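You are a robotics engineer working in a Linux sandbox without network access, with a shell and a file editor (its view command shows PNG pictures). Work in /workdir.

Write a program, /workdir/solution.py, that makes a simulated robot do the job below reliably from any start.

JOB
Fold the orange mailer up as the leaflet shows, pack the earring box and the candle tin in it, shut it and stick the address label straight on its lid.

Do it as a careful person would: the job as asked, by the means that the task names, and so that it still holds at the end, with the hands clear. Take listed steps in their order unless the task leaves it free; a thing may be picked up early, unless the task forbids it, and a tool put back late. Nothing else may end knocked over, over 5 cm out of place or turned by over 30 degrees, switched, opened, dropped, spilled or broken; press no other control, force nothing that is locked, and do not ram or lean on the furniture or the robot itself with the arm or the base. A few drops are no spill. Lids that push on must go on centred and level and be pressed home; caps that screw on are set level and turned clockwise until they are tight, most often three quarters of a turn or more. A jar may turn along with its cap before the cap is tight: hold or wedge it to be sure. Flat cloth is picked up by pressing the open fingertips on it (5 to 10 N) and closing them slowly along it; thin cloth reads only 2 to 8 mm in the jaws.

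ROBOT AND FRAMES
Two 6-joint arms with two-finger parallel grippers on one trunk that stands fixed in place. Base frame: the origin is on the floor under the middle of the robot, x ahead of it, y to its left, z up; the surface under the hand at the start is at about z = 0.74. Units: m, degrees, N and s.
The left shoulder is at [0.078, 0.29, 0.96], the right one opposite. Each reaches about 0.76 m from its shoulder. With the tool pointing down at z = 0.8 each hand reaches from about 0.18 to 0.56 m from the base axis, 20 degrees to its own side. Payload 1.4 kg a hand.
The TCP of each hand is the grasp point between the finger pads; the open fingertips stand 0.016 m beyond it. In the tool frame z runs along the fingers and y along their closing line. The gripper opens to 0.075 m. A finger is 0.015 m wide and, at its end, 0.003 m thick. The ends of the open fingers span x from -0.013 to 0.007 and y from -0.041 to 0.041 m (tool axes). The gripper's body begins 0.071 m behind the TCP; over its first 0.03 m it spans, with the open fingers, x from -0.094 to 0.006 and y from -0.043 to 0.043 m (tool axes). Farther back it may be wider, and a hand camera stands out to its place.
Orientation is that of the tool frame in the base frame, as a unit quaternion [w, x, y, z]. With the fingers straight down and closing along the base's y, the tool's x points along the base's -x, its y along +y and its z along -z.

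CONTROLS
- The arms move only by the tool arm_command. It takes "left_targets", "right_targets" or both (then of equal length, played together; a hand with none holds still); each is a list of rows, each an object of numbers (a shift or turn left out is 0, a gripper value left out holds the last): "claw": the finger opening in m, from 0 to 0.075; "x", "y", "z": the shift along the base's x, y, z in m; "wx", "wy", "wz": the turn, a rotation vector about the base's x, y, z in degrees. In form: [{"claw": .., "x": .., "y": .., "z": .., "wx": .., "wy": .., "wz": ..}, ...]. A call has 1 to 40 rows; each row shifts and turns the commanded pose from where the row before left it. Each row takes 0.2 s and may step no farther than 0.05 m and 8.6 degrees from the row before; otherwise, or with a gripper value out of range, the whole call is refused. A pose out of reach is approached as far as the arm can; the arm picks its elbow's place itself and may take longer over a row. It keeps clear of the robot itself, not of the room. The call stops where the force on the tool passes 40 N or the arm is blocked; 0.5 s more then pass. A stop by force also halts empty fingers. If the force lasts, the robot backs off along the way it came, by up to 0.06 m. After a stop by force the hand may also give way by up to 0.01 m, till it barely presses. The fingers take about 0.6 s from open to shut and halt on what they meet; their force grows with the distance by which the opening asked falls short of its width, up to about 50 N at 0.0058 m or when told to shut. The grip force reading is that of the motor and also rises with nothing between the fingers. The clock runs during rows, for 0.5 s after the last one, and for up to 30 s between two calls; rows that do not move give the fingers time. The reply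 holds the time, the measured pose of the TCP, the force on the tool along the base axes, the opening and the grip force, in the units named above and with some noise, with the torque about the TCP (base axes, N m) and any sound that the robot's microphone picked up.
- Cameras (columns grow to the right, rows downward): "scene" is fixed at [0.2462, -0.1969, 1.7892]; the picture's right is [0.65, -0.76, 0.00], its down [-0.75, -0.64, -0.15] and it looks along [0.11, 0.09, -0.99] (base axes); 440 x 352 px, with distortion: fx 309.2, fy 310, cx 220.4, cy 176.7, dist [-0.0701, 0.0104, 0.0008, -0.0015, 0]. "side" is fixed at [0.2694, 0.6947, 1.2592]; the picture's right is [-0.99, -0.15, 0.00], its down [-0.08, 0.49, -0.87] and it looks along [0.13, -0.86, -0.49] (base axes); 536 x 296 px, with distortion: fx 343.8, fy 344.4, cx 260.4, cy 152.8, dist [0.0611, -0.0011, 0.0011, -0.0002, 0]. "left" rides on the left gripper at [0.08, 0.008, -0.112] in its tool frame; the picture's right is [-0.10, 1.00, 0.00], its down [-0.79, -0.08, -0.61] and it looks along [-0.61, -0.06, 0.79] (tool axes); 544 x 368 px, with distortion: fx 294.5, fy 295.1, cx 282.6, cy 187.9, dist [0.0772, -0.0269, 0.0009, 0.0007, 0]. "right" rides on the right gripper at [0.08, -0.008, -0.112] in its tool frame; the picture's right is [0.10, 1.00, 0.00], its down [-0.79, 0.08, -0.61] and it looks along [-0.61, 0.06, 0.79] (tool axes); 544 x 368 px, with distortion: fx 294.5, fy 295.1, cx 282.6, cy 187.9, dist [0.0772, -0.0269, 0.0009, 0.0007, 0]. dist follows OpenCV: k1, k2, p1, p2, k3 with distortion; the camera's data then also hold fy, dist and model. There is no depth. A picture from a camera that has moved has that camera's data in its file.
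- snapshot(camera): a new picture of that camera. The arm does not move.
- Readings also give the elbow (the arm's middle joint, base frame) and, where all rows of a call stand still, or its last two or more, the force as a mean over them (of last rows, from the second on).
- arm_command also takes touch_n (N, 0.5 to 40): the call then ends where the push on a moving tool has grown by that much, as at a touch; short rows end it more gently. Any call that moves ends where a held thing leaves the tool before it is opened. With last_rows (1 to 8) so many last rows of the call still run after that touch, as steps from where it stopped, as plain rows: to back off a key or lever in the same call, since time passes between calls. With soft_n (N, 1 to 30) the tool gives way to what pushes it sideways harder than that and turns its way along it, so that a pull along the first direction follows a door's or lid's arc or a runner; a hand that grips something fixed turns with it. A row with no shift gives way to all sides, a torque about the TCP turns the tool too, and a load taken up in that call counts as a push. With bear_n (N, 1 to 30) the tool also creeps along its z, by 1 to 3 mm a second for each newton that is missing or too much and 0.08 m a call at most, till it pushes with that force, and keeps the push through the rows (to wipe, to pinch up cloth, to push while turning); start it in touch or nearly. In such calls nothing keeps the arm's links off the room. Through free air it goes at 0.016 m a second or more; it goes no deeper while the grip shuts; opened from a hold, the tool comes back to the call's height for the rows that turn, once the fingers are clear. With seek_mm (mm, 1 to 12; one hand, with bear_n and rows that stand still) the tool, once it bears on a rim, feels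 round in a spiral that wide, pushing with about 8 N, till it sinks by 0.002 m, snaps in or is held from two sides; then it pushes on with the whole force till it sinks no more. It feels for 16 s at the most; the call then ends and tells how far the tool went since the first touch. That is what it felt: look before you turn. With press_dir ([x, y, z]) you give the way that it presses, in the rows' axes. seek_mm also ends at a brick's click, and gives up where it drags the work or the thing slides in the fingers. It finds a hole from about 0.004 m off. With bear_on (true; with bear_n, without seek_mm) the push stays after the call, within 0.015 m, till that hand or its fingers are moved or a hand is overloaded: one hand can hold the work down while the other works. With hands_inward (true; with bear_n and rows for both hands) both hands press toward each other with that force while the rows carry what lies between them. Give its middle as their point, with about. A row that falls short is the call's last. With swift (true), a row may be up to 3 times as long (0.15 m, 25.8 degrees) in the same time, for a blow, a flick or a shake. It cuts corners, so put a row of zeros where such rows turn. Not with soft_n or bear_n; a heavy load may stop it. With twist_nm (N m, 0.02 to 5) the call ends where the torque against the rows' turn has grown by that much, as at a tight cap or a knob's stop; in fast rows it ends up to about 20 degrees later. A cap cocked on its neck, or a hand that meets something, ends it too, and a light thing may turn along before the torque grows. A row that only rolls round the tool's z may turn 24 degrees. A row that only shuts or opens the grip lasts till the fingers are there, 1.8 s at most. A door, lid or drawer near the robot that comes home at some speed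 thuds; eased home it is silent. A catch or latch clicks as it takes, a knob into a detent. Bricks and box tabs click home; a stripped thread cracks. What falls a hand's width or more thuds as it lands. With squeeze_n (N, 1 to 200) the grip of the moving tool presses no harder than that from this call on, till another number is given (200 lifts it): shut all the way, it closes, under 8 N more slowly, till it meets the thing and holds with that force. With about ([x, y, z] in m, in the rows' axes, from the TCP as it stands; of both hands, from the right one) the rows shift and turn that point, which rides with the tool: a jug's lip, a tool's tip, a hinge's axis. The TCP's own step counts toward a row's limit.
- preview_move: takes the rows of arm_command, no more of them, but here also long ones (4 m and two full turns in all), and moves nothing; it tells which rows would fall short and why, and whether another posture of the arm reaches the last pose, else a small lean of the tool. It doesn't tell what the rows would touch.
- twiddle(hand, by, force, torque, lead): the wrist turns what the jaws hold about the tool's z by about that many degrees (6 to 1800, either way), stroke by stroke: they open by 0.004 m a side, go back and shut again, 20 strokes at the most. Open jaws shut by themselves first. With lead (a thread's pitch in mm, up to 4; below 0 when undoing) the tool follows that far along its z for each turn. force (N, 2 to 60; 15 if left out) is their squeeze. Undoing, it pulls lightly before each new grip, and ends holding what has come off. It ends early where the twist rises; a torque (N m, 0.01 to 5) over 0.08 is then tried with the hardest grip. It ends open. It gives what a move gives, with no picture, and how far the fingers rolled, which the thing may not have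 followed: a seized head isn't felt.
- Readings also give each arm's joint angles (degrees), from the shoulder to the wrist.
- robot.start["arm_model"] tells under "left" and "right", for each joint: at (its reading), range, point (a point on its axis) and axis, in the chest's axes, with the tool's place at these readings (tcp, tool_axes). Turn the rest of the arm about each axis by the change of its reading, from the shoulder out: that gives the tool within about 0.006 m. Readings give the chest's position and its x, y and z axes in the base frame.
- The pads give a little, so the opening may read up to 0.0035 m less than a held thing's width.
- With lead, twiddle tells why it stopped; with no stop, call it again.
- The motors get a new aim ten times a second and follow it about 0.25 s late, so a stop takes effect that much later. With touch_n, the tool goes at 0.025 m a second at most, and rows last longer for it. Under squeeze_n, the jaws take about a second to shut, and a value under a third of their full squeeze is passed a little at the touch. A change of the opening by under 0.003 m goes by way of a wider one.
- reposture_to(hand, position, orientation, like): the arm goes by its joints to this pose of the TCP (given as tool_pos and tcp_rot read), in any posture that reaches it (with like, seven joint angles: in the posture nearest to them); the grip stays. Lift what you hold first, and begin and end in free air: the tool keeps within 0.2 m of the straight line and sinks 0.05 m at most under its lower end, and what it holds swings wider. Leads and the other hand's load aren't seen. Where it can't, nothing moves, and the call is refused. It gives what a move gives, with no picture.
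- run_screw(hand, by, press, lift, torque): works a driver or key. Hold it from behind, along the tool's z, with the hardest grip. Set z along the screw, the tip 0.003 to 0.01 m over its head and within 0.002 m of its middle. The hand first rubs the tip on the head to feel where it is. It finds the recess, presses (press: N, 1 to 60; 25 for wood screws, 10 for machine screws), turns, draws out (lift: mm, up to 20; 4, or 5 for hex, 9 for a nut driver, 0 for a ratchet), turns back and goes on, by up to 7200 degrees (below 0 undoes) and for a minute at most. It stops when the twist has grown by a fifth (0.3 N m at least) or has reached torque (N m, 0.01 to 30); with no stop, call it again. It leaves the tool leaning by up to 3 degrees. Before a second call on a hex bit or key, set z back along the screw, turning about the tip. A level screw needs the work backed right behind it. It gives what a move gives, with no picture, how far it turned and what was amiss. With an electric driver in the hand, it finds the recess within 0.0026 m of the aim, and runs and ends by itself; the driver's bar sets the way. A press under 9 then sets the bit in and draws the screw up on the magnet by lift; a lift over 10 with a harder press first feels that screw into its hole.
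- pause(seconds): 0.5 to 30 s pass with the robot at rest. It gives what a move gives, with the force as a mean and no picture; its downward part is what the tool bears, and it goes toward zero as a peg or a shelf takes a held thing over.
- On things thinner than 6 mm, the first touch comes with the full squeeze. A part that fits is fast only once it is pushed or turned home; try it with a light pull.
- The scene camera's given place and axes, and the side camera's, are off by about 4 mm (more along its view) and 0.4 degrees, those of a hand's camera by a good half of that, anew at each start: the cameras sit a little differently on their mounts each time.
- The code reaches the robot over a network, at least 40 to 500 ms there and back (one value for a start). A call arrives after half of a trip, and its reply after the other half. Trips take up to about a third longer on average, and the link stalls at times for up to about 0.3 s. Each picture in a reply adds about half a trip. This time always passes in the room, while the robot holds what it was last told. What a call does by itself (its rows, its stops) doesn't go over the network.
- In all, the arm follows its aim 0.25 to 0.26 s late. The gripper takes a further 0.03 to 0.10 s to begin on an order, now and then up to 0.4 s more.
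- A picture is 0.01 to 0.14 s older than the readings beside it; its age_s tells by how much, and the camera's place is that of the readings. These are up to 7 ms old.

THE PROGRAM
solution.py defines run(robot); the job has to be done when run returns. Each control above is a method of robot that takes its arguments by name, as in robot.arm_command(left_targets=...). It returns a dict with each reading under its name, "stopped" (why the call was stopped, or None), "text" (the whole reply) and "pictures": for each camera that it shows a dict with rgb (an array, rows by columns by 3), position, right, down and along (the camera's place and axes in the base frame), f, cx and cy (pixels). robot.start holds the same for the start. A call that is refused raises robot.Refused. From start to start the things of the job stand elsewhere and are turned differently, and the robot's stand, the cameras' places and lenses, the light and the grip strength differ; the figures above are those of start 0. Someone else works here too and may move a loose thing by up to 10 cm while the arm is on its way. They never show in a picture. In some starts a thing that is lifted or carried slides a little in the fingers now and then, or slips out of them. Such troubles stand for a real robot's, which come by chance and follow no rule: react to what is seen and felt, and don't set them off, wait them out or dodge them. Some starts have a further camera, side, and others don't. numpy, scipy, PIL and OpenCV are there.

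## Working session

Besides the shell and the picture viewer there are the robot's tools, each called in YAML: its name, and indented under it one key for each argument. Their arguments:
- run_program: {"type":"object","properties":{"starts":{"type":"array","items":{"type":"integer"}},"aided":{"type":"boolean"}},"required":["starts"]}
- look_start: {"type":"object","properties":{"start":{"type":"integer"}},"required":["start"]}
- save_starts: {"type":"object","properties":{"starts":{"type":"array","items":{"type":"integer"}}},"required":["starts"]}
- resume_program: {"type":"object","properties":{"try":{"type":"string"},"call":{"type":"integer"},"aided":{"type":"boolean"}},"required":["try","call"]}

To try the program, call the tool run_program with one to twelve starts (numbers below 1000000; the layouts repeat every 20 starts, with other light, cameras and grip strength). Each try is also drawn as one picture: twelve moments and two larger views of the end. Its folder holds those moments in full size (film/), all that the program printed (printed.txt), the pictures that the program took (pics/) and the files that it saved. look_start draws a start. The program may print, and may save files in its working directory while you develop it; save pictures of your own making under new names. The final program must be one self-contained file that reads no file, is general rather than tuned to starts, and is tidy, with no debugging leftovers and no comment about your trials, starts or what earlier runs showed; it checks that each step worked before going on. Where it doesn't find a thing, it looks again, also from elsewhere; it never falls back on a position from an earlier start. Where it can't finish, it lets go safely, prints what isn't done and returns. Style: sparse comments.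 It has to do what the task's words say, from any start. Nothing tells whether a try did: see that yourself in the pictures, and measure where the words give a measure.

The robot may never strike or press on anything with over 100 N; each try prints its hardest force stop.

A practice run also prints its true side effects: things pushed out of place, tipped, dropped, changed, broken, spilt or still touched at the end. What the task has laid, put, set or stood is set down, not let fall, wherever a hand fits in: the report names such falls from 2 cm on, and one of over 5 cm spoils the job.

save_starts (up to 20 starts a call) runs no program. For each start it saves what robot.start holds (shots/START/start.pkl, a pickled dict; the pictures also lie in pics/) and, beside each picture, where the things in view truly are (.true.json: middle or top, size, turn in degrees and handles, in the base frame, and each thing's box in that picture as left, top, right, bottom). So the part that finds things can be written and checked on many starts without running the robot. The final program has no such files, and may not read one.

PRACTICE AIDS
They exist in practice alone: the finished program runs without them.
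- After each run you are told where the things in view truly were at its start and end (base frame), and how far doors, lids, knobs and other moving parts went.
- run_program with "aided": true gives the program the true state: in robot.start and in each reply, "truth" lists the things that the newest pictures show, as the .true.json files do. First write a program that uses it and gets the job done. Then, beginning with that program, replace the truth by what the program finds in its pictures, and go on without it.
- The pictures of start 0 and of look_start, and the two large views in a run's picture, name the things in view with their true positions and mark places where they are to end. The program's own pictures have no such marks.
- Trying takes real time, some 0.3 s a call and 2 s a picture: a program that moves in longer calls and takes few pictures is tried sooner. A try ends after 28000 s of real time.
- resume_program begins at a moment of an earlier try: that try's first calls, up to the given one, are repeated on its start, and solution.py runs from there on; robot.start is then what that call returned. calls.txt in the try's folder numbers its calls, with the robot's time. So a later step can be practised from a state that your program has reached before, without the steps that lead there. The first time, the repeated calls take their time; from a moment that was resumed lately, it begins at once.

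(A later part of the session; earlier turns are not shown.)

```bash
cd /workdir; cat src/hands.py; cat src/card.py
```

```text
from vision import *

# ---------------------------------------------------------------- moving and looking round the mailer

PARK = {h: Way((165, SIDE[h] * 230, 225), tilt(-90, 10), 40) for h in HANDS}
FLAT = dict({name: 0.0 for name in NAMES[1:]}, x=420, y=0, yaw=0, on_back=True)
SURVEY = {'left': [(420, 320, 0), (560, 220, 0), (330, 420, 0), (330, 150, 0), (560, 420, 0), (450, 0, 0)],
          'right': [(450, -300, 40), (570, -280, 40), (330, -300, 40), (450, -120, 40)]}
AIMS = np.array([tilt(*a) for a in np.random.default_rng(0).uniform((-220, -35, -45), (40, 40, 45), (4000, 3))])


class Moved(Trouble):
    pass


class Hands(Rig):
    """Waypoints are given in the mailer's frame for the right hand at work; with s = -1 they are mirrored."""

    def __init__(self, robot):
        super().__init__(robot)
        self.state, self.things, self.s = dict(FLAT), {}, 1
        self.room = self.scene = self.tape = None
        self.grips, self.packed, self.locked = {}, {}, set()

    # ------------------------------------------------ moves

    def roles(self):
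        """The working hand and the other one."""
        return HANDS[::-self.s]

    def placed(self, hand, way):
        """A hand that holds the mailer keeps to the pose at which it took it."""
        return (way if self.s > 0 else way.mirrored()).moved(*place(self.grips.get(hand, pose_of(self.state))))

    def clearance(self, taking=None):
        """A measure of a body's distance from all that stands about, except from goods being taken and their table."""
        boxes = TRUNK + panel_boxes(shape(self.state))
        boxes += [(rz(pose[2]), np.array([*pose[:2], 9]), np.array([28, 24, 9])) for n, pose in self.things.items()
                  if n in GOODS and n != taking]
        solids = stack(boxes)

        def clear(body):
            (x, y, z), radii = body[0].T, body[1]
            around = self.room.gaps(body[0]) if self.room else np.min([z - 80, 600 + 0.45 * z - x, y + 410], 0)
            return min(gap(body, solids), (np.minimum(around, z + 30 * bool(taking)) - radii).min())
        return clear

    def fly(self, goals, margin=20):
        """Free travel to waypoints in the world; a hand that is in the way is parked first."""
        clear = self.clearance()
        for hand in goals:
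            arm = self.arms[hand]
            out = Way(arm.tip(), arm.forward(arm.q)[1], arm.claw, speed=120).back(40)
            q, room = arm.inverse(out.p, out.R)
            if room > 3 and not arm.lost and clear(arm.body()) < min(8, clear(arm.body(q)) - 8):
                self.play_ways({hand: [out]})
        ends = {h: self.arms[h].laden(self.arms[h].inverse(w.p, w.R)[0], w.claw) for h, w in goals.items()}
        first = next(iter(goals))
        second = HANDS[first == 'left']
        if second not in self.grips and apart(ends[first], self.arms[second].body()) < (15 if second in goals else 40):
            self.travel({second: PARK[second].but(claw=self.arms[second].claw)}, clear, margin)
        self.travel(goals, clear, margin)

    def park(self, *hands):
        if self.tape is None:
            self.fly({h: PARK[h] for h in hands})

    def play_ways(self, paths, settle=False, firm=False, **options):
        """With firm, the hand is meant to press hard and a stop by force is no trouble."""
        stop = self.move(paths, **options)
        if stop and not (firm and 'force' in stop):
            raise Trouble(f'a move was stopped: {stop}')
        if settle:
            free = {h: ways[-1] for h, ways in paths.items() if h not in self.grips and not ways[-1].force.any()}
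            if any(norm(self.arms[h].tip(way.finger) - way.tip) > 12 for h, way in free.items()):
                raise Moved('a hand has met something on its way')
            self.settle(*free)

    def go(self, work=None, other=None):
        if self.tape is not None:
            return self.do(work and [work], other and [other])
        self.fly({h: self.placed(h, w) for h, w in zip(self.roles()[::-1], (other, work)) if w})

    def do(self, work=None, other=None, **options):
        paths = {h: [self.placed(h, w) for w in ways] for h, ways in zip(self.roles(), (work, other)) if ways}
        if self.tape is None:
            return self.play_ways(paths, **options)
        for leg in range(max(map(len, paths.values()))):
            self.tape.append({h: ways[min(leg, len(ways) - 1)] for h, ways in paths.items()})

    def pinched(self, hand, what):
        if self.tape is None and self.arms[hand].opening < 1:
            raise Trouble(f'the {what} is not between the fingers')

    def recover(self, trouble):
        """Backs the hands out along their fingers, the one that holds the mailer last, after setting down what they carry."""
        print(trouble)
        order = sorted(HANDS, key=lambda hand: hand in self.grips)
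        self.tape, self.grips, clear = None, {}, self.clearance()
        for hand in order:
            arm = self.arms[hand]
            try:
                if arm.lost:
                    self.anchor(arm)
                here = Way(arm.tip(), arm.forward(arm.q)[1], arm.claw, speed=60)
                if arm.load and arm.load['width'] and not arm.dropped():
                    self.move({hand: [here.but(tip=(*here.tip[:2], 4), speed=25)]}, touch_n=8)
                    here = here.but(tip=arm.tip())
                elif clear(arm.body()) > 15 and not arm.push.any():
                    arm.load = None
                    continue
                arm.load, here = None, here.but(claw=min(arm.opening + 26, 75) if arm.opening > 4 or arm.claw < 1 else arm.claw)
                self.move({hand: [here]}, hold=3)
                self.move({hand: [here.back(25).by(z=np.clip(80 - here.tip[2], 15, 60)), here.back(40).by(z=max(95 - here.tip[2], 20))]},
                          squeeze_n=200)
            except Trouble as further:
                print(further)

    def wait(self, seconds):
        if self.tape is None:
            self.call('pause', seconds=seconds)

    def expect(self, **angles):
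        """Notes the creases' new angles; a name that ends in _ means the working hand's side."""
        self.state = {**self.state, **{self.crease(n): a for n, a in angles.items()}}
        if self.tape is not None:
            self.tape.append({'card': shape(self.state)})

    def crease(self, name):
        return name[:-1].replace('_', ' ') + '-+'[self.s > 0] if name.endswith('_') else name

    def angle(self, name):
        return self.state[self.crease(name)]

    # ------------------------------------------------ pictures

    def view(self, camera, slack=None):
        picture = self.call('snapshot', camera=camera)['pictures'][camera]
        bodies = [a.body(claw=a.opening) for a in self.arms.values()]
        if camera == 'scene':
            return View(picture, *(self.scene or camera_of(picture)), bodies, slack or (0.5, 0.03))
        arm = self.arms[camera]
        return View(picture, *arm.camera(joints_of(arm, picture), arm.drag), bodies, slack or (0.7, 0.12))

    def vantages(self, hand, target, distances, other, ray=None, margin=45):
        """Free poses from which the hand's camera sees the target, those that look along the ray first."""
        arm, clear = self.arms[hand], self.clearance()
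        rays = AIMS @ arm.lens[1] @ [0, -0.17, 0.985]
        order = np.argsort(-rays @ ray) if ray is not None else np.arange(len(rays))
        for k in order[rays[order, 2] < -0.5][:1500]:
            eye = target - np.interp(k % 7, (0, 6), distances) * rays[k]
            way = Way(eye - AIMS[k] @ (arm.lens[0] - TIP), AIMS[k], 75)
            q, room = arm.inverse(way.p, way.R, False)
            if room > 8:
                body = arm.body(q, 75)
                sight = np.linspace(eye, target, 12)[:-3], np.zeros(9)
                if min(clear(body), apart(body, other) + 10) > margin and apart(sight, other) > 10:
                    yield way, q

    def watch(self, distances=(260, 360), **aims):
        """Points the hands' cameras along (target, ray). Returns the hands that got there."""
        goals = {}
        for hand, (target, ray) in aims.items():
            arm, other = self.arms[hand], self.arms[HANDS[hand == 'left']]
            there = goals.get(other.name, PARK[other.name] if other.name in aims else None)
            body = other.body(other.inverse(there.p, there.R)[0], 75) if there else other.body()
            options = list(islice(self.vantages(hand, np.array(target, float), distances, body, np.array(ray)), 6))
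            if options:
                goals[hand] = min(options, key=lambda option: norm(option[1] - arm.q))[0]
        if goals:
            self.fly(goals)
            self.wait(0.5)
        return list(goals)

    def sweep(self, hand):
        """The fixed camera's view, then the hand's views of its part of the table."""
        yield self.view('scene')
        for spot in SURVEY[hand]:
            if self.watch((330, 420), **{hand: (spot, (0.3, 0, -1))}):
                yield self.view(hand)

    def hinges(self):
        """The creases that can still move."""
        fast = [n + '-+'[s > 0] for s in self.locked for n in ('outer', 'top', 'inner', 'front ear', 'back ear')]
        return [n for n in NAMES[1:] if n not in fast]

    def judge(self, views, state, loose):
        """Fits a guess of the state. Returns its score, the state and the share of the edges that were found."""
        slack = {n: 14 if n in loose else 4 if state[n] > 3 else 0.7 for n in self.hinges()}
        views = [copy.copy(v) for v in views]
        state = fit(views, state, dict(x=12, y=12, yaw=6), (22, 16, 11))[0]
        state, evidence = fit(views, state, dict(slack, x=8, y=8, yaw=4), (12, 8, 5, 3, 2))
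        found, sought = sum(evidence['found'].values()), sum(evidence['sought'].values())
        return found - 0.6 * (sought - found) + match(views, state) / 100, state, found / (sought + 30)

    def look(self, *hands, before=None, loose=()):
        """Measures the mailer. Creases that should have changed since the state before may have stayed behind."""
        if self.tape is not None:
            return
        views, before = [self.view(camera) for camera in ('scene',) + hands], before or self.state
        changed = [n for n in self.hinges() if abs(self.state[n] - before[n]) > 14]
        standing = bool(self.state['back'] > 30 and self.state['lid'] < 40)
        loose = changed + [self.crease(n) for n in loose] + ['back'] * standing
        best = self.judge(views, self.state, loose)
        groups = [changed] * (len(changed) > 1) + [[n] for n in changed]
        changes = [{'back': self.state['back'] + sway} for sway in (-12, 12) if standing] + [{n: before[n] for n in self.hinges() + ['x', 'y', 'yaw', 'on_back']}] * bool(changed)
        changes += [{n: before[n] + share * (self.state[n] - before[n]) for n in group} for group in groups for share in (0, 0.5, 1)]
        for change in changes:
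            if any(abs(best[1][n] - change[n]) > 6 for n in change if n in PANELS):
                rival = self.judge(views, {**best[1], **change}, loose)
                best = rival if rival[0] > best[0] + 12 else best
        for guess in (self.state, before)[:1 + bool(changed)]:
            if best[2] < 0.55:
                guess = find_mailer(views[0], guess, guess['yaw'] + np.arange(-60, 61, 6))
                best = max(best, self.judge(views, guess, loose), key=lambda b: b[0]) if guess else best
        if best[2] < 0.4:
            raise Trouble('the mailer does not look as it should')
        self.state = best[1]

    def inspect(self, before=None):
        """Looks at the mailer from both sides, with the hands free."""
        middle = place(pose_of(self.state))[1] + [0, 0, 30]
        self.look(*self.watch(**{h: (middle, (0.3, -0.6 * SIDE[h], -0.75)) for h in HANDS}), before=before)

    def confirm(self, *hands):
        """Makes sure that the mailer is still in its place. With a hand's view, its new measures are kept."""
        if self.tape is not None:
            return
        known = self.state
        self.look(*hands)
        shift = pose_of(self.state) - pose_of(known)
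        if np.hypot(norm(shift[:2]), 2 * wrap(shift[2])) > 15:
            raise Moved('the mailer has been moved')
        self.state = self.state if hands else known

    # ------------------------------------------------ survey

    def locate_blank(self):
        for view in self.sweep('left'):
            state = find_mailer(view, FLAT, range(-180, 180, 5))
            if state:
                return fit([view], state, dict(x=20, y=20, yaw=10))[0]
        raise Trouble('the flat mailer is nowhere to be seen')

    def sights(self, hand):
        """Fits the hand's camera to the blank from widely different postures."""
        arm, R, t = self.arms[hand], *place(pose_of(self.state))
        ways, joints = zip(*islice(self.vantages(hand, t + R @ [0, 40, 0], (250, 400), self.arms[HANDS[hand == 'left']].body()), 120))
        distance, order = norm(np.array(joints)[:, None] - np.array(joints)), []
        while len(order) < min(10, len(ways)):
            order.append(distance[order].min(0).argmax() if order else distance.sum(0).argmin())
        found = []
        for k in sorted(order[:6], key=lambda k: joints[k][5]) + order[6:]:
            self.fly({hand: ways[k]}, 35)
            self.wait(0.5)
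            view = self.view(hand, (25, 5))
            evidence = fit([view], self.state, {}, (30, 22, 15, 10, 6, 4, 2.5, 2, 2))[1]
            if sum(evidence['found'].values()) > max(90, 0.7 * sum(evidence['sought'].values())):
                found.append((arm, arm.q.copy(), arm.drag.copy(), view, weight_of(evidence)))
            if len(found) == 6:
                break
        return found

    def survey(self):
        """Calibrates the arms and the fixed camera on the flat blank, and maps the table."""
        self.fly(PARK, 35)
        self.state = self.locate_blank()
        for _ in range(3):
            fixed, sights, first = [self.view('scene', (5, 0.4))], [], self.state
            self.room = Room(fixed, [], first, {})
            for hand in HANDS:
                sights.append(self.sights(hand))
                fixed.append(self.view('scene'))
                self.fly({hand: PARK[hand]}, 35)
            self.state = self.locate_blank()
            if norm(pose_of(self.state)[:2] - pose_of(first)[:2]) < 4 and min(map(len, sights)) >= 3:
                pose, misfit = calibrate(list(self.arms.values()), sights[0] + sights[1], pose_of(first))
                if misfit < 2:
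                    break
        else:
            raise Trouble('the cameras could not be calibrated on the mailer')
        self.state = posed(first, pose)
        fit(fixed[:1], self.state, {}, (22, 15, 8, 4, 2.5, 2))
        self.scene = fixed[0].p, fixed[0].R
        for view in fixed:
            view.p, view.R = self.scene
        others = [self.view(h) for h in self.watch((330, 420), **{h: (SURVEY[h][0], (0.3, 0, -1)) for h in HANDS})]
        fixed.append(self.view('scene'))
        self.room = Room(fixed, others, self.state, {})
        for name in GOODS + (LABEL,):
            self.seek(name, fixed[:2] + others)
        self.room = Room(fixed, others, self.state, self.things)

    def seek(self, name, views=()):
        """Finds a thing on the table, in the given views or else in new ones."""
        allowed = (GRID[..., 0] > self.room.front) & (GRID[..., 0] < 780) & (GRID[..., 1] > self.room.right)
        allowed &= (self.room.low < 30) | (self.room.tall < 30) if name == LABEL else GRID[..., 1] < 620
        found = [f for f in (find(view, name, allowed) for view in views) if f]
        fresh = self.sweep(HANDS[name == LABEL])
        while not found or max(f[1] for f in found) < 1.15:
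            view = next(fresh, None)
            if view is None:
                break
            found += filter(None, [find(view, name, allowed)])
        if not found:
            raise Trouble(f'the {name} is nowhere to be seen')
        self.things[name] = max(found, key=lambda f: f[1])[0]
from core import *

# ---------------------------------------------------------------- the mailer (x right, y toward the lid)

CARD = 3.0


def symmetric(half):
    return half + [(-x, y) for x, y in half[::-1]]


def _panels():
    """name: (parent, a point of its crease, the crease's axis, outline in the flat blank)"""
    ear = [(79.8, 55), (124.5, 55), (127, 57.5), (127, 91), (103, 105), (79.8, 107)]
    panels = {
        'base': (None, (0, 0), (0, 0), symmetric([(83.2, -51.5), (83.2, 51.5)])),
        'front': ('base', (0, -51.5), (-1, 0),
                  symmetric([(2, -98.7), (7.5, -101.5), (11, -109.5), (79.8, -109.5), (79.8, -51.5)])),
        'back': ('base', (0, 51.5), (1, 0), symmetric([(79.8, 51.5), (79.8, 109.3)])),
        'lid': ('back', (0, 109.3), (1, 0), symmetric([(72, 109.3), (72, 209)])),
        'flap': ('lid', (0, 209), (1, 0), symmetric([(67, 209), (67, 243), (65.5, 250), (61, 256.5), (54, 260), (48, 261)])),
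    }
    for s, end in ((1, '+'), (-1, '-')):
        for name, parent, x, outline in (
                ('outer', 'base', 83.2, [(83.2, -53), (141.2, -53), (141.2, 53), (83.2, 53)]),
                ('top', 'outer' + end, 141.2, [(141.2, -48.7), (148, -48.7), (148, 48.7), (141.2, 48.7)]),
                ('inner', 'top' + end, 148, [(148, -48.5), (204.5, -46), (204.5, -11), (207, -9), (207, 9), (204.5, 11),
                                             (204.5, 46), (148, 48.5)]),
                ('front ear', 'front', 79.8, [(x, -y) for x, y in ear[::-1]]),
                ('back ear', 'back', 79.8, ear),
                ('wing', 'lid', 72, [(72, 111), (80, 112.5), (88, 116), (97, 122.5), (105, 131), (113, 142), (121, 154),
                                     (121, 185), (72, 201.5)])):
            panels[name + end] = parent, (s * x, 0), (0, -s), [(s * x, y) for x, y in outline[::s]]
    return {n: (p, np.r_[o, CARD / 2], np.r_[a, 0.0], np.c_[np.array(v), np.full(len(v), CARD / 2)])
            for n, (p, o, a, v) in panels.items()}


PANELS = _panels()
NAMES = list(PANELS)


def fold(angles, R=EYE, t=np.zeros(3)):
    """Each panel's rotation and shift from the flat blank, for these crease angles and this pose of the base."""
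    frames = {'base': (R, t)}
    for name, (parent, origin, axis, _) in PANELS.items():
        if parent:
            Rp, tp = frames[parent]
            Rc = Rp @ turn(axis * angles[name]) if angles.get(name) else Rp
            frames[name] = Rc, tp + (Rp - Rc) @ origin
    return frames


def panel_boxes(frames):
    """Bounding boxes (axes, centre, half size) of the panels."""
    boxes = []
    for name, (R, t) in frames.items():
        low, high = PANELS[name][3].min(0), PANELS[name][3].max(0)
        boxes.append((R, R @ (low + high) / 2 + t, (high - low + [0, 0, CARD]) / 2))
    return boxes
```

```bash
cd /workdir; cat src/core.py; cat dev/wrap.py; cat dev/ov.sh; cat dev/rp.py
```

```text
"""Folds the mailer, packs it, shuts it and labels it.

Lengths are in mm and angles in degrees. The world frame is the robot's base frame lifted to the table top.
"""
import copy
import re
from functools import partial
from itertools import islice, product

import cv2
import numpy as np
from scipy.ndimage import map_coordinates
from scipy.optimize import least_squares
from scipy.spatial.transform import Rotation

TABLE = np.array([0, 0, 740.0])
HANDS = ('left', 'right')
SIDE = {'left': 1, 'right': -1}
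EYE = np.eye(3)


class Trouble(Exception):
    pass


# ---------------------------------------------------------------- geometry

def rx(a):
    c, s = np.cos(np.radians(a)), np.sin(np.radians(a))
    return np.array([[1, 0, 0], [0, c, -s], [0, s, c]])


def ry(a):
    c, s = np.cos(np.radians(a)), np.sin(np.radians(a))
    return np.array([[c, 0, s], [0, 1, 0], [-s, 0, c]])


def rz(a):
    c, s = np.cos(np.radians(a)), np.sin(np.radians(a))
    return np.array([[c, -s, 0], [s, c, 0], [0, 0, 1]])


def turn(v):
    return cv2.Rodrigues(np.radians(np.asarray(v, float)))[0]


def unturn(R):
    return np.degrees(Rotation.from_matrix(R).as_rotvec())


def wrap(a):
    return (a + 180) % 360 - 180


def polar(r, a):
    return r * np.array([np.cos(np.radians(a)), np.sin(np.radians(a))])


def heading(v):
    return np.degrees(np.arctan2(v[1], v[0]))


def norm(v):
    return np.sqrt(np.sum(np.square(v), -1))


def place(pose):
    """Axes and origin of a pose (x, y, yaw) on the table."""
    return rz(pose[2]), np.array([pose[0], pose[1], 0.0])


DOWN = np.diag([-1.0, 1.0, -1.0])


def tilt(az, pitch=0, roll=0):
    """Tool down, its slanted side facing az degrees left of +y; pitch tips it that way, roll to its left."""
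    return rz(90 + az) @ ry(-pitch) @ rx(roll) @ DOWN


def lean(az, x, y):
    """Tool down, its slanted side facing az, with its body leaning toward +x and +y by these angles."""
    return turn((-y, x, 0)) @ tilt(az)


# ---------------------------------------------------------------- arms

LIMITS = np.array([[-148, 173], [-88, 118], [2, 175], [-88, 88], [2, 178], [-118, 118]], float)
STIFFNESS = np.array([85, 85, 85, 15, 15, 12.0]) * 1000
DEAD_BAND = np.array([0.27, 0.75, 0.46, 0.42, 0.42, 0.42])
PLAY = np.array([0.15, 0.06, 0, 0, 0.04, 0.04])
FLEX = np.array([0, 0.05, 0.03, 0.38, 0.37, 0.3])
BEYOND = np.triu(np.tile([0, 1.3, 1.0, 0.45, 0.35, 0.65], (6, 1)))
SHOULDER = np.array([60, 300, 220.9])
UPPER, FORE, WRIST, BEND = 264, 252.5, 74.4, 13.65
FLANGE = np.array([44, 0, 166.3])
TIP, HEEL = np.array([-1, 0, 16.0]), np.array([6, 0, -71.0])


def chain(q, sg):
    """TCP, tool axes, and a point and direction of each joint's axis."""
    o = SHOULDER * [1, sg, 1]
    R = rz(-sg * q[0])
    points, axes = [o], [np.array([0, 0, -sg * 1.0])]
    for step, angle in (((20, 0, 0), q[1]), ((0, 0, UPPER), q[2] - BEND), ((0, 0, FORE), q[3] + BEND)):
        o = o + R @ step
        points.append(o)
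        axes.append(R[:, 1])
        R = R @ ry(angle)
    o = o + WRIST * R[:, 2]
    axes.append(-sg * R[:, 0])
    R = R @ rx(-sg * (q[4] - 90))
    axes.append(-sg * R[:, 2])
    R = R @ rz(-sg * q[5])
    return o + R @ FLANGE, R, np.array(points + [o, o]), np.array(axes)


def solve(p, R, sg):
    """Joint angles for a TCP pose, and how much farther the arm could stretch."""
    w = p - R @ FLANGE - SHOULDER * [1, sg, 1]
    az = heading(w)
    M = rz(-az) @ R
    pitch = np.arctan2(M[0, 2], M[2, 2]) % (2 * np.pi)
    r = np.hypot(w[0], w[1]) - 20 - WRIST * np.sin(pitch)
    z = w[2] - WRIST * np.cos(pitch)
    e = np.arccos(min(1, max(-1, (r * r + z * z - UPPER ** 2 - FORE ** 2) / (2 * UPPER * FORE))))
    q2 = np.degrees(np.arctan2(r, z) - np.arctan2(FORE * np.sin(e), UPPER + FORE * np.cos(e)))
    q3 = np.degrees(e) + BEND
    q = np.array([-sg * az, q2, q3, np.degrees(pitch) - q2 - q3,
                  90 + sg * np.degrees(np.arcsin(min(1, max(-1, M[1, 2])))),
                  -sg * np.degrees(np.arctan2(M[1, 0], M[1, 1]))])
    return q, UPPER + FORE - np.hypot(r, z)


def sag(q, sg):
    """How far the joints give under the arm's weight without the readings showing it."""
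    _, R, J, axes = chain(q, sg)
    centres = np.array([J[1], (J[1] + J[2]) / 2, (J[2] + J[3]) / 2, (J[3] + J[4]) / 2, J[4] + 20 * R[:, 2],
                        J[4] + R @ [10, 0, 80]])
    lever = BEYOND @ centres - BEYOND.sum(1)[:, None] * J
    torque = 9.81e-3 * (lever[:, 0] * axes[:, 1] - lever[:, 1] * axes[:, 0])
    return FLEX * torque + 0.11 * np.tanh(torque / [1, 0.3, 0.3, 0.1, 0.1, 0.5])


BLADE = np.array([(-1, 2, 13, 4), (-5, 3, 3, 7), (-3, 5, -12, 9), (-19, 5, -12, 9), (-5, 8, -33, 12), (-25, 8, -33, 12),
                  (-42, 8, -33, 12), (-6, 12, -55, 14), (-32, 12, -55, 14), (-58, 12, -55, 14), (-82, 12, -58, 13)], float)
PALM = np.array([(x, y, -76, 17) for x in (-80, -56, -32, -8) for y in (-28, 0, 28)]
                + [(-44, 0, z, 33) for z in (-105, -130, -155, -180)]
                + [(x, 0, -122, 10) for x in (0, 20, 40, 60)] + [(90, 0, -123, 25)], float)
TRUNK = [(EYE, np.array([0, 0, 130]), np.array([145, 450, 25])), (EYE, np.array([0, 0, 460]), np.array([70, 70, 350]))]


def spheres(q, sg, claw):
    """Centres and radii of spheres that cover an arm from its elbow on, the fingers first."""
    p, R, J, axes = chain(q, sg)
    blade = BLADE + [0, claw / 2, 0, 0]
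    hand = np.vstack([blade, blade * [1, -1, 1, 1], PALM])
    links = np.vstack([J[4] + np.outer([-15, 30, 70], sg * axes[4]), J[3] + np.outer([-15, 15], axes[3]),
                       J[2] + np.outer(np.arange(6) / 6, J[3] - J[2])])
    return np.vstack([p + hand[:, :3] @ R.T, links]), np.concatenate([hand[:, 3], np.full(len(links), 38)])


def stack(boxes):
    return [np.array(column) for column in zip(*boxes)]


TRUNK_BOXES = stack(TRUNK)


def gap(body, boxes):
    """The least distance of the spheres from the boxes (stacked axes, centres, half sizes)."""
    centres, radii = body
    R, c, half = boxes
    return (norm(np.maximum(np.abs((centres - c[:, None]) @ R) - half[:, None], 0)) - radii).min()


def apart(a, b):
    return (norm(a[0][:, None] - b[0]) - a[1][:, None] - b[1]).min()


def route(start, goal, room, margin):
    """Joint waypoints that keep room(q) over the margin, except close to the two ends."""
    lever = np.resize([7, 7, 5, 4, 3, 2.0], len(start))
    far = lambda a, b: norm((a - b) * lever)
    ends = [(q, room(q) - 3) for q in (start, goal)]

    def free(a, b):
        steps = np.linspace(a, b, int(far(a, b) / 12) + 2)[1:]
        return all(room(q) >= min([margin] + [r + 0.15 * far(q, e) for e, r in ends]) for q in steps)

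    if free(start, goal):
        return [start, goal]
    if len(start) > 6:
        return None
    rng = np.random.default_rng(0)
    trees = [[[start]], [[goal]]]
    for k in range(1500):
        spread = 15 + k / 15
        aim = np.clip(start + rng.random() * (goal - start) + spread * rng.uniform(-1, 1, 6), *(LIMITS + [5, -5]).T)
        a = min(trees[k % 2], key=lambda path: far(path[-1], aim))
        q = a[-1] + (aim - a[-1]) * min(1, 80 / far(aim, a[-1]))
        again, stretch = solve(*chain(q, 1)[:2], 1)
        if stretch < 4 or np.abs(again - q).max() > 0.1 or not free(a[-1], q):
            continue
        trees[k % 2].append(a + [q])
        b = min(trees[1 - k % 2], key=lambda path: far(path[-1], q))
        if free(q, b[-1]):
            path = (a + [q] + b[::-1])[::1 - 2 * (k % 2)]
            for _ in range(40):
                i, j = np.sort(rng.uniform(0, len(path) - 1, 2))
                u, v = (path[int(t)] + t % 1 * (path[int(t) + 1] - path[int(t)]) for t in (i, j))
                if int(j) > int(i) and free(u, v):
                    path = path[:int(i) + 1] + [u, v] + path[int(j) + 1:]
            return path
    return None


class Way:
    """A waypoint: a fingertip's place (finger +1 or -1, 0 for their middle) and the force it exerts."""

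    def __init__(self, tip, R, claw, finger=0, force=(0, 0, 0), speed=150):
        self.tip, self.R, self.claw, self.finger, self.speed = np.asarray(tip, float), R, claw, finger, speed
        self.force = np.asarray(force, float)
        self.p = self.tip - R @ (TIP + [0, finger * claw / 2, 0])

    def but(self, **changes):
        """A copy with these changes and, unless one is given, no force."""
        return Way(**{'tip': self.tip, 'R': self.R, 'claw': self.claw, 'finger': self.finger, 'speed': self.speed, **changes})

    def by(self, x=0, y=0, z=0, **changes):
        return self.but(tip=self.tip + [x, y, z], **changes)

    def back(self, distance, **changes):
        return self.but(tip=self.tip - distance * self.R[:, 2], **changes)

    def moved(self, R, t):
        return self.but(tip=R @ self.tip + t, R=R @ self.R, force=R @ self.force)

    def mirrored(self):
        flip = np.array([-1, 1, 1])
        return self.but(tip=flip * self.tip, R=flip[:, None] * self.R * [1, -1, 1], finger=-self.finger,
                        force=flip * self.force)


class Arm:
    """One arm. Its error holds the joints' offsets, the shift and turn of its base, and those of its camera."""

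    def __init__(self, name, reply):
        self.name, self.sg = name, SIDE[name]
        self.bias, self.drag = np.zeros(6), np.zeros(6)
        self.correct(np.r_[np.zeros(10), -0.8, np.zeros(7)])
        self.read(reply)
        self.claw = self.opening
        self.lost = self.reset = False
        self.load, self.contact = None, TIP
        self.resync()

    def correct(self, error):
        self.error, self.offset, self.Rb = error, error[:6], turn(error[9:12])
        shoulder = SHOULDER * [1, self.sg, 1]
        self.tb = shoulder + error[6:9] - self.Rb @ shoulder
        along = np.array([-0.6092, -self.sg * 0.06, 0.7907])
        right = np.cross(along, [0, 0, 1])
        self.lens = np.array([79.5, self.sg * 7.8, -111.7]), np.c_[right, np.cross(along, right), along]
        self.lens = self.lens[0], self.lens[1] / norm(self.lens[1].T)

    def read(self, reply):
        w, x, y, z = reply[self.name + '_tcp_rot']
        self.seen = 1000 * np.array(reply[self.name + '_tool_pos']) - TABLE, Rotation.from_quat([x, y, z, w]).as_matrix()
        self.q = solve(*self.seen, self.sg)[0]
        self.opening = 1000 * reply[self.name + '_opening']

    def resync(self):
        self.sent, self.aim, self.push = self.seen, self.q.copy(), np.zeros(3)
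        self.drag = np.zeros(6)

    def forward(self, q):
        """The true pose of the TCP at these readings."""
        p, R = chain(q + self.offset + sag(q + self.offset, self.sg), self.sg)[:2]
        return self.Rb @ p + self.tb, self.Rb @ R

    def inverse(self, p, R, exact=True):
        """The readings for a true pose, and the room left to the limits (mm of stretch or degrees)."""
        q, stretch = solve((p - self.tb) @ self.Rb, self.Rb.T @ R, self.sg)
        q = q - self.offset - (sag(q - sag(q, self.sg), self.sg) if exact else 0)
        return q, min((q - LIMITS[:, 0]).min(), (LIMITS[:, 1] - q).min(), stretch)

    def body(self, q=None, claw=None):
        centres, radii = spheres((self.q if q is None else q) + self.offset, self.sg, self.claw if claw is None else claw)
        return centres @ self.Rb.T + self.tb, radii

    def laden(self, q, claw):
        """The body with one more sphere for what the hand carries."""
        centres, radii = self.body(q, claw)
        if not self.load:
            return centres, radii
        p, R = self.forward(q)
        return np.vstack([centres, p + self.load['ahead'] * R[:, 2]]), np.r_[radii, self.load['radius']]

    def dropped(self):
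        return bool(self.load) and self.opening < self.load['width'] - 6

    def camera(self, q, drag):
        p, R = self.forward(q - PLAY * drag)
        Rc = R @ self.lens[1]
        return p + R @ self.lens[0] + Rc @ self.error[12:15], Rc @ turn(self.error[15:])

    def tip(self, finger=0):
        p, R = self.forward(self.q - PLAY * self.drag)
        return p + R @ (TIP + [0, finger * self.opening / 2, 0])

    def give(self, q, force):
        """Joint deflections that make the hand exert this force at its point of contact."""
        p, R, points, axes = chain(q, self.sg)
        return np.degrees(np.cross(axes, p + R @ self.contact - points) @ force / STIFFNESS)

    def softness(self, q, direction):
        """How many mm the fingertip gives for each newton along this direction."""
        p, R, points, axes = chain(q, self.sg)
        return (np.cross(axes, p + R @ TIP - points) @ direction) ** 2 @ (1 / STIFFNESS)

    def steps(self, a, b):
        """How many rows the leg from state a to waypoint b needs."""
        p, R, force = a
        q = self.inverse(b.p, b.R, False)[0]
        sunk = norm(chain(q + self.give(q, b.force - force), self.sg)[0] - chain(q, self.sg)[0])
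        spin = norm(unturn(b.R @ R.T))
        return int(np.ceil(max((norm(b.p - p) + sunk) / (0.2 * b.speed), spin / min(6.0, 1 + 0.045 * b.speed), 1) - 1e-6))

    def row(self, p, R, force, claw):
        q = self.inverse(p, R)[0]
        if np.abs(q - self.aim).max() > 0.01:
            self.drag = np.clip(self.drag + (q - self.aim) / 0.08, -1, 1)
        self.aim, self.push, self.claw, self.reset = q, force, claw, False
        p, R = chain(q + self.drag * (DEAD_BAND + PLAY) - self.bias + self.give(q, force), self.sg)[:2]
        shift, spin = p - self.sent[0], unturn(R @ self.sent[1].T)
        scale = min(1, 49 / (norm(shift) + 1e-9), 8.5 / (norm(spin) + 1e-9))
        shift, spin = shift * scale, spin * scale
        self.sent = self.sent[0] + shift, turn(spin) @ self.sent[1]
        row = dict(zip(('x', 'y', 'z', 'wx', 'wy', 'wz'), map(float, np.r_[shift / 1000, spin])))
        return dict(row, claw=float(np.clip(claw / 1000, 0, 0.075)))


class Rig:
    def __init__(self, robot):
        self.robot = robot
        self.arms = {h: Arm(h, robot.start) for h in HANDS}
        self.text = ''

    def call(self, control, **arguments):
        try:
            reply = getattr(self.robot, control)(**arguments)
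        except self.robot.Refused as refusal:
            for arm in self.arms.values():
                arm.lost |= arm.name + '_targets' in arguments
            raise Trouble(f'a call was refused: {refusal}') from None
        if 'left_tool_pos' in reply:
            for arm in self.arms.values():
                arm.read(reply)
        self.text += reply['text']
        return reply

    def move(self, paths, hold=0, contact=TIP, **options):
        """Plays the hands' waypoints leg by leg together. Returns why it stopped early, or None."""
        arms = [self.arms[h] for h in paths]
        for a in arms:
            a.contact = contact
        state = {a.name: (*a.forward(a.aim), a.push) for a in arms}
        plan = {a.name: [] for a in arms}
        for leg in range(max(map(len, paths.values()))):
            ways = {a.name: paths[a.name][min(leg, len(paths[a.name]) - 1)] for a in arms}
            n = max(a.steps(state[a.name], ways[a.name]) for a in arms)
            for a in arms:
                (p, R, force), w = state[a.name], ways[a.name]
                spin = unturn(w.R @ R.T)
                for t in np.arange(1, n + 1) / n:
                    plan[a.name].append((p + t * (w.p - p), turn(t * spin) @ R, force + t * (w.force - force), w.claw))
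                state[a.name] = w.p, w.R, w.force
        return self.play({h: rows + rows[-1:] * hold for h, rows in plan.items()}, **options)

    def play(self, plan, **options):
        count, first, shortfalls = len(next(iter(plan.values()))), 0, 0
        while first < count:
            part = {h: rows[first:first + 40] for h, rows in plan.items()}
            for a in self.arms.values():
                # a stop takes the push off an idle hand too
                if a.reset and a.name not in plan and a.push.any():
                    part[a.name] = [(*a.forward(a.aim), a.push, a.claw)] * min(40, count - first)
            reply = self.call('arm_command', **options,
                              **{h + '_targets': [self.arms[h].row(*s) for s in rows] for h, rows in part.items()})
            stop, short = reply['stopped'], re.search(r'out of reach.*?row (\d+).*?short by ([\d.]+) m and ([\d.]+)', reply['text'])
            if not stop and 'out of reach' not in reply['text']:
                first += 40
                continue
            for a in self.arms.values():
                if a.name in plan:
                    a.resync()
                    a.lost |= not stop
                elif stop:
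                    a.sent, a.reset = a.seen, True
            if stop:
                row = re.search(r'row (\d+)', stop)
                if 'left the tool' not in stop or not row or any(a.dropped() for a in self.arms.values()):
                    return stop
                first += max(int(row[1]) - 1, 1)
                continue
            # a row that falls only a little short is passed over
            shortfalls += 1
            if not short or float(short[2]) > 0.03 or float(short[3]) > 10 or shortfalls > 6:
                return 'out of reach'
            first += int(short[1])
            for name in plan:
                self.anchor(self.arms[name])
        return None

    def anchor(self, arm):
        """After a row out of reach the commanded pose is unknown; this sets it to the present one."""
        p, R = arm.seen
        self.call('reposture_to', hand=arm.name, position=((p + TABLE) / 1000).tolist(),
                  orientation=np.roll(Rotation.from_matrix(R).as_quat(), 1).tolist())
        arm.resync()
        arm.sent, arm.lost = (p, R), False

    def travel(self, goals, clear, margin=20):
        """Takes the hands through free air to these waypoints, together where they can, else in the given order."""
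        arms = [self.arms[h] for h in goals]
        ends = []
        for a in arms:
            if a.lost:
                self.anchor(a)
            q, room = a.inverse(goals[a.name].p, goals[a.name].R)
            if room < 0:
                raise Trouble(f'the {a.name} hand cannot reach {goals[a.name].tip.round()}')
            ends.append(q)
            a.bias *= 1 - min(0.7, np.abs(q - a.aim).max() / 60)
        idle = [a.body() for a in self.arms.values() if a not in arms]

        def room(q):
            moving = [a.laden(joints, max(a.opening, goals[a.name].claw)) for a, joints in zip(arms, q.reshape(-1, 6))]
            return min([clear(body) for body in moving] + [apart(*moving, *idle) - 12])

        path = route(np.concatenate([a.aim for a in arms]), np.concatenate(ends), room, margin)
        if path is None and len(arms) > 1:
            for h in goals:
                self.travel({h: goals[h]}, clear, margin)
            return
        if path is None and margin > 8:
            return self.travel(goals, clear, margin / 2)
        if path is None:
            raise Trouble(f'no free way for the {arms[0].name} hand')
        fine = np.vstack([path[:1]] + [np.linspace(a, b, 12)[1:] for a, b in zip(path, path[1:])]).reshape(-1, len(arms), 6)
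        cost = np.full(len(fine) - 1, 1e-6)
        for k, a in enumerate(arms):
            poses = [chain(q, a.sg)[:2] for q in fine[:, k]]
            cost = np.maximum(cost, [max(norm(p1 - p0) / 42, norm(unturn(R1 @ R0.T)) / 7.5)
                                     for (p0, R0), (p1, R1) in zip(poses, poses[1:])])
        clock = np.r_[0, np.cumsum(cost)]
        ticks = np.linspace(0, clock[-1], int(clock[-1]) + 2)[1:]
        plan = {}
        for k, a in enumerate(arms):
            joints = np.array([np.interp(ticks, clock, column) for column in fine[:, k].T]).T
            plan[a.name] = [(*a.forward(q), np.zeros(3), goals[a.name].claw) for q in joints]
        stop = self.play(plan)
        if stop:
            raise Trouble(f'a move through free air was stopped: {stop}')

    def settle(self, *hands, within=1.2):
        """Takes out what friction has left, for hands in free air."""
        for _ in range(2):
            rows = {}
            for a in map(self.arms.get, hands):
                p, R = a.forward(a.aim)
                if norm(p + R @ TIP - a.tip()) < within:
                    continue
                miss = a.aim - a.q + PLAY * a.drag
                way = np.where(np.abs(a.drag) > 0.99, a.drag, np.sign(miss))
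                a.bias = np.clip(a.bias - np.where(way == a.drag, miss, 0), -1.5, 1.5)
                # a joint that has overshot goes back and comes again from the same side
                a.drag = np.where(miss * way < -0.08, -1.3 * way, way)
                rows[a.name + '_targets'] = [a.row(p, R, a.push, a.claw) for _ in range(2)]
                a.drag = way
                rows[a.name + '_targets'] += [a.row(p, R, a.push, a.claw) for _ in range(2)]
            if not rows:
                return
            self.call('arm_command', **rows)
import pickle,glob,os,time,traceback,sys
np.set_printoptions(suppress=True,precision=0,linewidth=220)
TRUE={'front wall':'front','back wall':'back','lid':'lid','tuck flap':'flap',**{a+' '+b:c+d for a,d in(('right','+'),('left','-')) for b,c in(('front ear','front ear'),('back ear','back ear'),('outer wall','outer'),('wall top','top'),('inner wall','inner'),('lid wing','wing'))}}
SHORT={n:{'front':'F','back':'B','lid':'L','flap':'T'}.get(n) or ''.join(w[0] for w in n.split())[:2].replace('fe','f').replace('be','b')+n[-1] for n in NAMES[1:]}
LOG=open('log.txt','w')
def log(*a): print(*a,file=LOG,flush=True)
def iv(v): return '('+' '.join('%.0f'%x for x in v)+')'
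class Dev(Job):
    n=0; was={}; truth={}; t=0; seen=[]
    def call(s,control,**a):
        r=Job.call(s,control,**a); s.n+=1; s.t=r.get('t',s.t)
        if 'truth' in r: s.truth={t['name']:t for t in r['truth']}
        notes=[l for l in r['text'].split('\n') if not l.startswith(('t:','left_','right_','chest','truth','stops so far','stopped')) and 'joints allow' not in l and l.strip()]
        if control!='snapshot' and (r['stopped'] or notes): log('  !',s.n,r['stopped'],*[x[:150] for x in notes])
        if control!='snapshot': s.reply=r
        now={k:np.array(t['centre'][:2])*1000 for k,t in s.truth.items() if k in('orange mailer',BOX,TIN)}
        for k,p in now.items():
            if k in s.was and norm(p-s.was[k])>25 and not s.grips and not any(a.load or a.push.any() for a in s.arms.values()): log('  JUMP',s.n,k,iv(p-s.was[k]))
        s.was={**s.was,**now}
        return r
    def angles(s): return {v:s.truth['orange mailer '+k]['now'] for k,v in TRUE.items() if 'orange mailer '+k in s.truth}
    def true_pose(s):
        m=s.truth.get('orange mailer'); b=s.truth.get('orange mailer back wall')
        if not m: return None
        if m['tilt']>4 and b and b['centre'][2]<0.746 and (l:=s.truth.get('orange mailer lid')):
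            d=np.subtract(l['centre'],b['centre'])[:2]; yaw=heading(d)-90
            return np.r_[np.array(b['centre'][:2])*1000-80.4*d/norm(d),yaw]
        return np.r_[np.array(m['centre'][:2])*1000,m['yaw']]
    shown={}
    def real(s,full=True):
        p=s.true_pose(); e=pose_of(s.state); m=s.truth.get('orange mailer')
        o='' if p is None else iv(np.r_[((p-e)*[1,1,0]@rz(e[2]))[:2],wrap(p[2]-e[2])])+(' t%d'%m['tilt'] if m['tilt']>2 else '')
        return o+' '+' '.join('%s%.0f'%(SHORT[n],a) for n,a in s.angles().items() if abs(a-s.shown.get(n,0))>(1.2 if n[:3] in('top','inn','bac') else 2.5) or full and abs(a)>2.5)
    def play_ways(s,paths,**k):
        try: Job.play_ways(s,paths,**k)
        finally:
            R,t=place(pose_of(s.state)); o=[]
            for h,w in paths.items():
                a=s.arms[h]; w=w[-1]; er=unturn(a.forward(a.q)[1]@w.R.T)@R; o.append('%s%s e%s F%s o%.1f'%(h[0],iv((w.tip-t)@R),iv((a.tip(w.finger)-w.tip)@R)+('r'+iv(er))*bool(norm(er)>1.5),iv(np.array(s.reply[h+'_wrist_force'])@R),a.opening))
            log('   ',s.n,*o,'|',s.real(False)); s.shown={**s.shown,**{n:a for n,a in s.angles().items() if abs(a-s.shown.get(n,0))>(1.2 if n[:3] in('top','inn','bac') else 2.5)}}
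    def view(s,camera,slack=None):
        v=Job.view(s,camera,slack); s.pile={**getattr(s,'pile',{}),**s.truth}
        c=copy.copy(v); c.__dict__={k:x for k,x in v.__dict__.items() if k in('p','R','slack')}; s.seen=s.seen[-3:]+[(s.n,camera,c.__dict__,[a.body(claw=a.opening) for a in s.arms.values()])]
        return v
    def look(s,*hands,**k):
        if s.tape is not None: return
        guess=s.state; s.pile={}; t0=time.process_time()
        try: Job.look(s,*hands,**k)
        finally:
            s.truth=s.pile; A=s.angles(); p=s.true_pose()
            pickle.dump((s.seen[-1-len(hands):],guess,k,s.state,A,p,s.s),open('look%03d.pkl'%s.n,'wb'))
            log('  LOOK',s.n,*[h[0] for h in hands],iv(pose_of(s.state)),'ob'*s.state['on_back'],' '.join('%s%.0f'%(SHORT[n],s.state[n]) for n in NAMES[1:] if abs(s.state[n])>2.5),'| true',s.real(),'| cpu %.1f'%(time.process_time()-t0))
    def seek(s,name,views=()):
        Job.seek(s,name,views); t=s.truth.get(name); log('  SEEK',s.n,name,iv(s.things[name]),t and iv([*np.array(t['centre'])*1000-TABLE,t['yaw'],t['tilt']]))
    def arrange(s,stages,plans):
        Job.arrange(s,stages,plans); log('  AT',s.n,iv(pose_of(s.state)),'s',s.s,'leeway %.0f'%s.leeway(s.rehearse(s.s,*stages)[0],pose_of(s.state)))
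    def shove(s,path): log('  SHOVE',s.n,iv(path[0]),iv(path[-1])); Job.shove(s,path)
    def recover(s,trouble): log('  TROUBLE',s.n,trouble); Job.recover(s,trouble)
def run(robot):
    job=Dev(robot); first=0; start=int(re.search(r'start(\d+)',os.getcwd()).group(1))
    if RESUME:
        tr,first=RESUME[start] if isinstance(RESUME,dict) else RESUME
        class U(pickle.Unpickler):
            def find_class(s,m,n): return globals()[n] if n in('Arm','Room') else super().find_class(m,n)
        d=pickle.load(open(f'/workdir/runs/{tr}_start{start}/job{first:02d}.pkl','rb'))
        for h,a in d.pop('arms').items(): job.arms[h].__dict__.update(a)
        room=d.pop('room'); job.room=Room.__new__(Room); job.room.__dict__.update(room); job.__dict__.update(d)
    try:
        for k,(name,chore) in enumerate(job.chores()):
            if k<first: continue
            if k:
                d={a:b for a,b in job.__dict__.items() if a not in('robot','text','seen')}; d['arms']={h:a.__dict__ for h,a in job.arms.items()}; d['room']=job.room.__dict__
                pickle.dump(d,open('job%02d.pkl'%k,'wb'))
            if k>LAST: break
            log('==',k,name,'call',job.n,'t %.0f cpu %.0f'%(job.t,time.process_time())); chore()
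            if not k: log('  room',job.room.front,job.room.right)
        log('END',job.n,job.t); print('reached the end')
    except Trouble as trouble:
        job.recover(trouble); log('GAVE UP',name); print('gave up at',name)
    except Exception: traceback.print_exc(file=LOG); LOG.flush(); print('CRASH at',name)
for d in runs/$1_start*; do echo "## $d $(grep -c SHOVE $d/log.txt) shoves"; awk '/^==/{c=$2} /TROUBLE|JUMP|GAVE|END|Traceback|Error|  ! /{ if ($0!~/left the tool/ || $0~/click/) print c":"$0}' $d/log.txt | sed 's/stopped in row.*left the tool.*one//; s/ (the readings.*//; s/approached as far as the arm can//; s/None //' | cut -c1-130; grep -h "^label" $d/printed.txt; done
"""offline replay helpers"""
import sys,pickle,glob,re,json; sys.path[:0]=['/workdir/src','/workdir/dev']
from task import *
import tools
from mock import M
np.set_printoptions(suppress=True,precision=1,linewidth=200)
def job(run,k,cls=Job):
    n=int(run.split('start')[1]); d=pickle.load(open(f'/workdir/runs/{run}/job{k:02d}.pkl','rb'))
    m=M(pickle.load(open(f'/workdir/shots/0/start.pkl','rb'))); j=cls(m)
    for h,a in d.pop('arms').items(): j.arms[h].__dict__.update(a); m.P[h]=[*j.arms[h].sent,j.arms[h].claw]
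    room=d.pop('room'); j.room=Room.__new__(Room); j.room.__dict__.update(room); j.__dict__.update(d); return j
def picfile(run,n,cam):
    """the k-th snapshot call's file"""
    calls=[l.split() for l in open(f'/workdir/runs/{run}/calls.txt') if l[0].isdigit()]
    shots=[int(c[0]) for c in calls if c[-1]=='snapshot']; files=[f for f in sorted(glob.glob(f'/workdir/runs/{run}/pics/*.png')) if '/000_' not in f]
    shots=shots[-len(files):]
    f=files[shots.index(n)]; assert cam in f,(f,cam); return f
def views(run,n):
    seen,guess,k,state,A,p,s=pickle.load(open(f'/workdir/runs/{run}/look{n:03d}.pkl','rb')); V=[]
    for c,cam,d,bodies in seen:
        v=View(tools.loadpic(picfile(run,c,cam)),d['p'],d['R'],bodies,(1,1)); v.slack=d['slack']; V.append(v)
    return V,guess,k,state,A,p,s
def draw(V,states,path='/workdir/v/a.png',scale=1):
    ims=[]
    for v in V:
        im=cv2.resize(v.rgb.astype(np.uint8),None,fx=scale,fy=scale,interpolation=cv2.INTER_CUBIC)
        for st,col in zip(states,((0,255,0),(0,80,255),(255,0,255))):
            for n,(R,t) in shape(st).items():
                P=PANELS[n][3]@R.T+t
                if ((P-v.p)@v.R[:,2]).min()>15: cv2.polylines(im,[((v.project(P)+.5)*scale*8-4).astype(np.int32)],True,col,1,cv2.LINE_AA,3)
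        ims.append(im)
    tools.montage(ims,len(ims),path)
```

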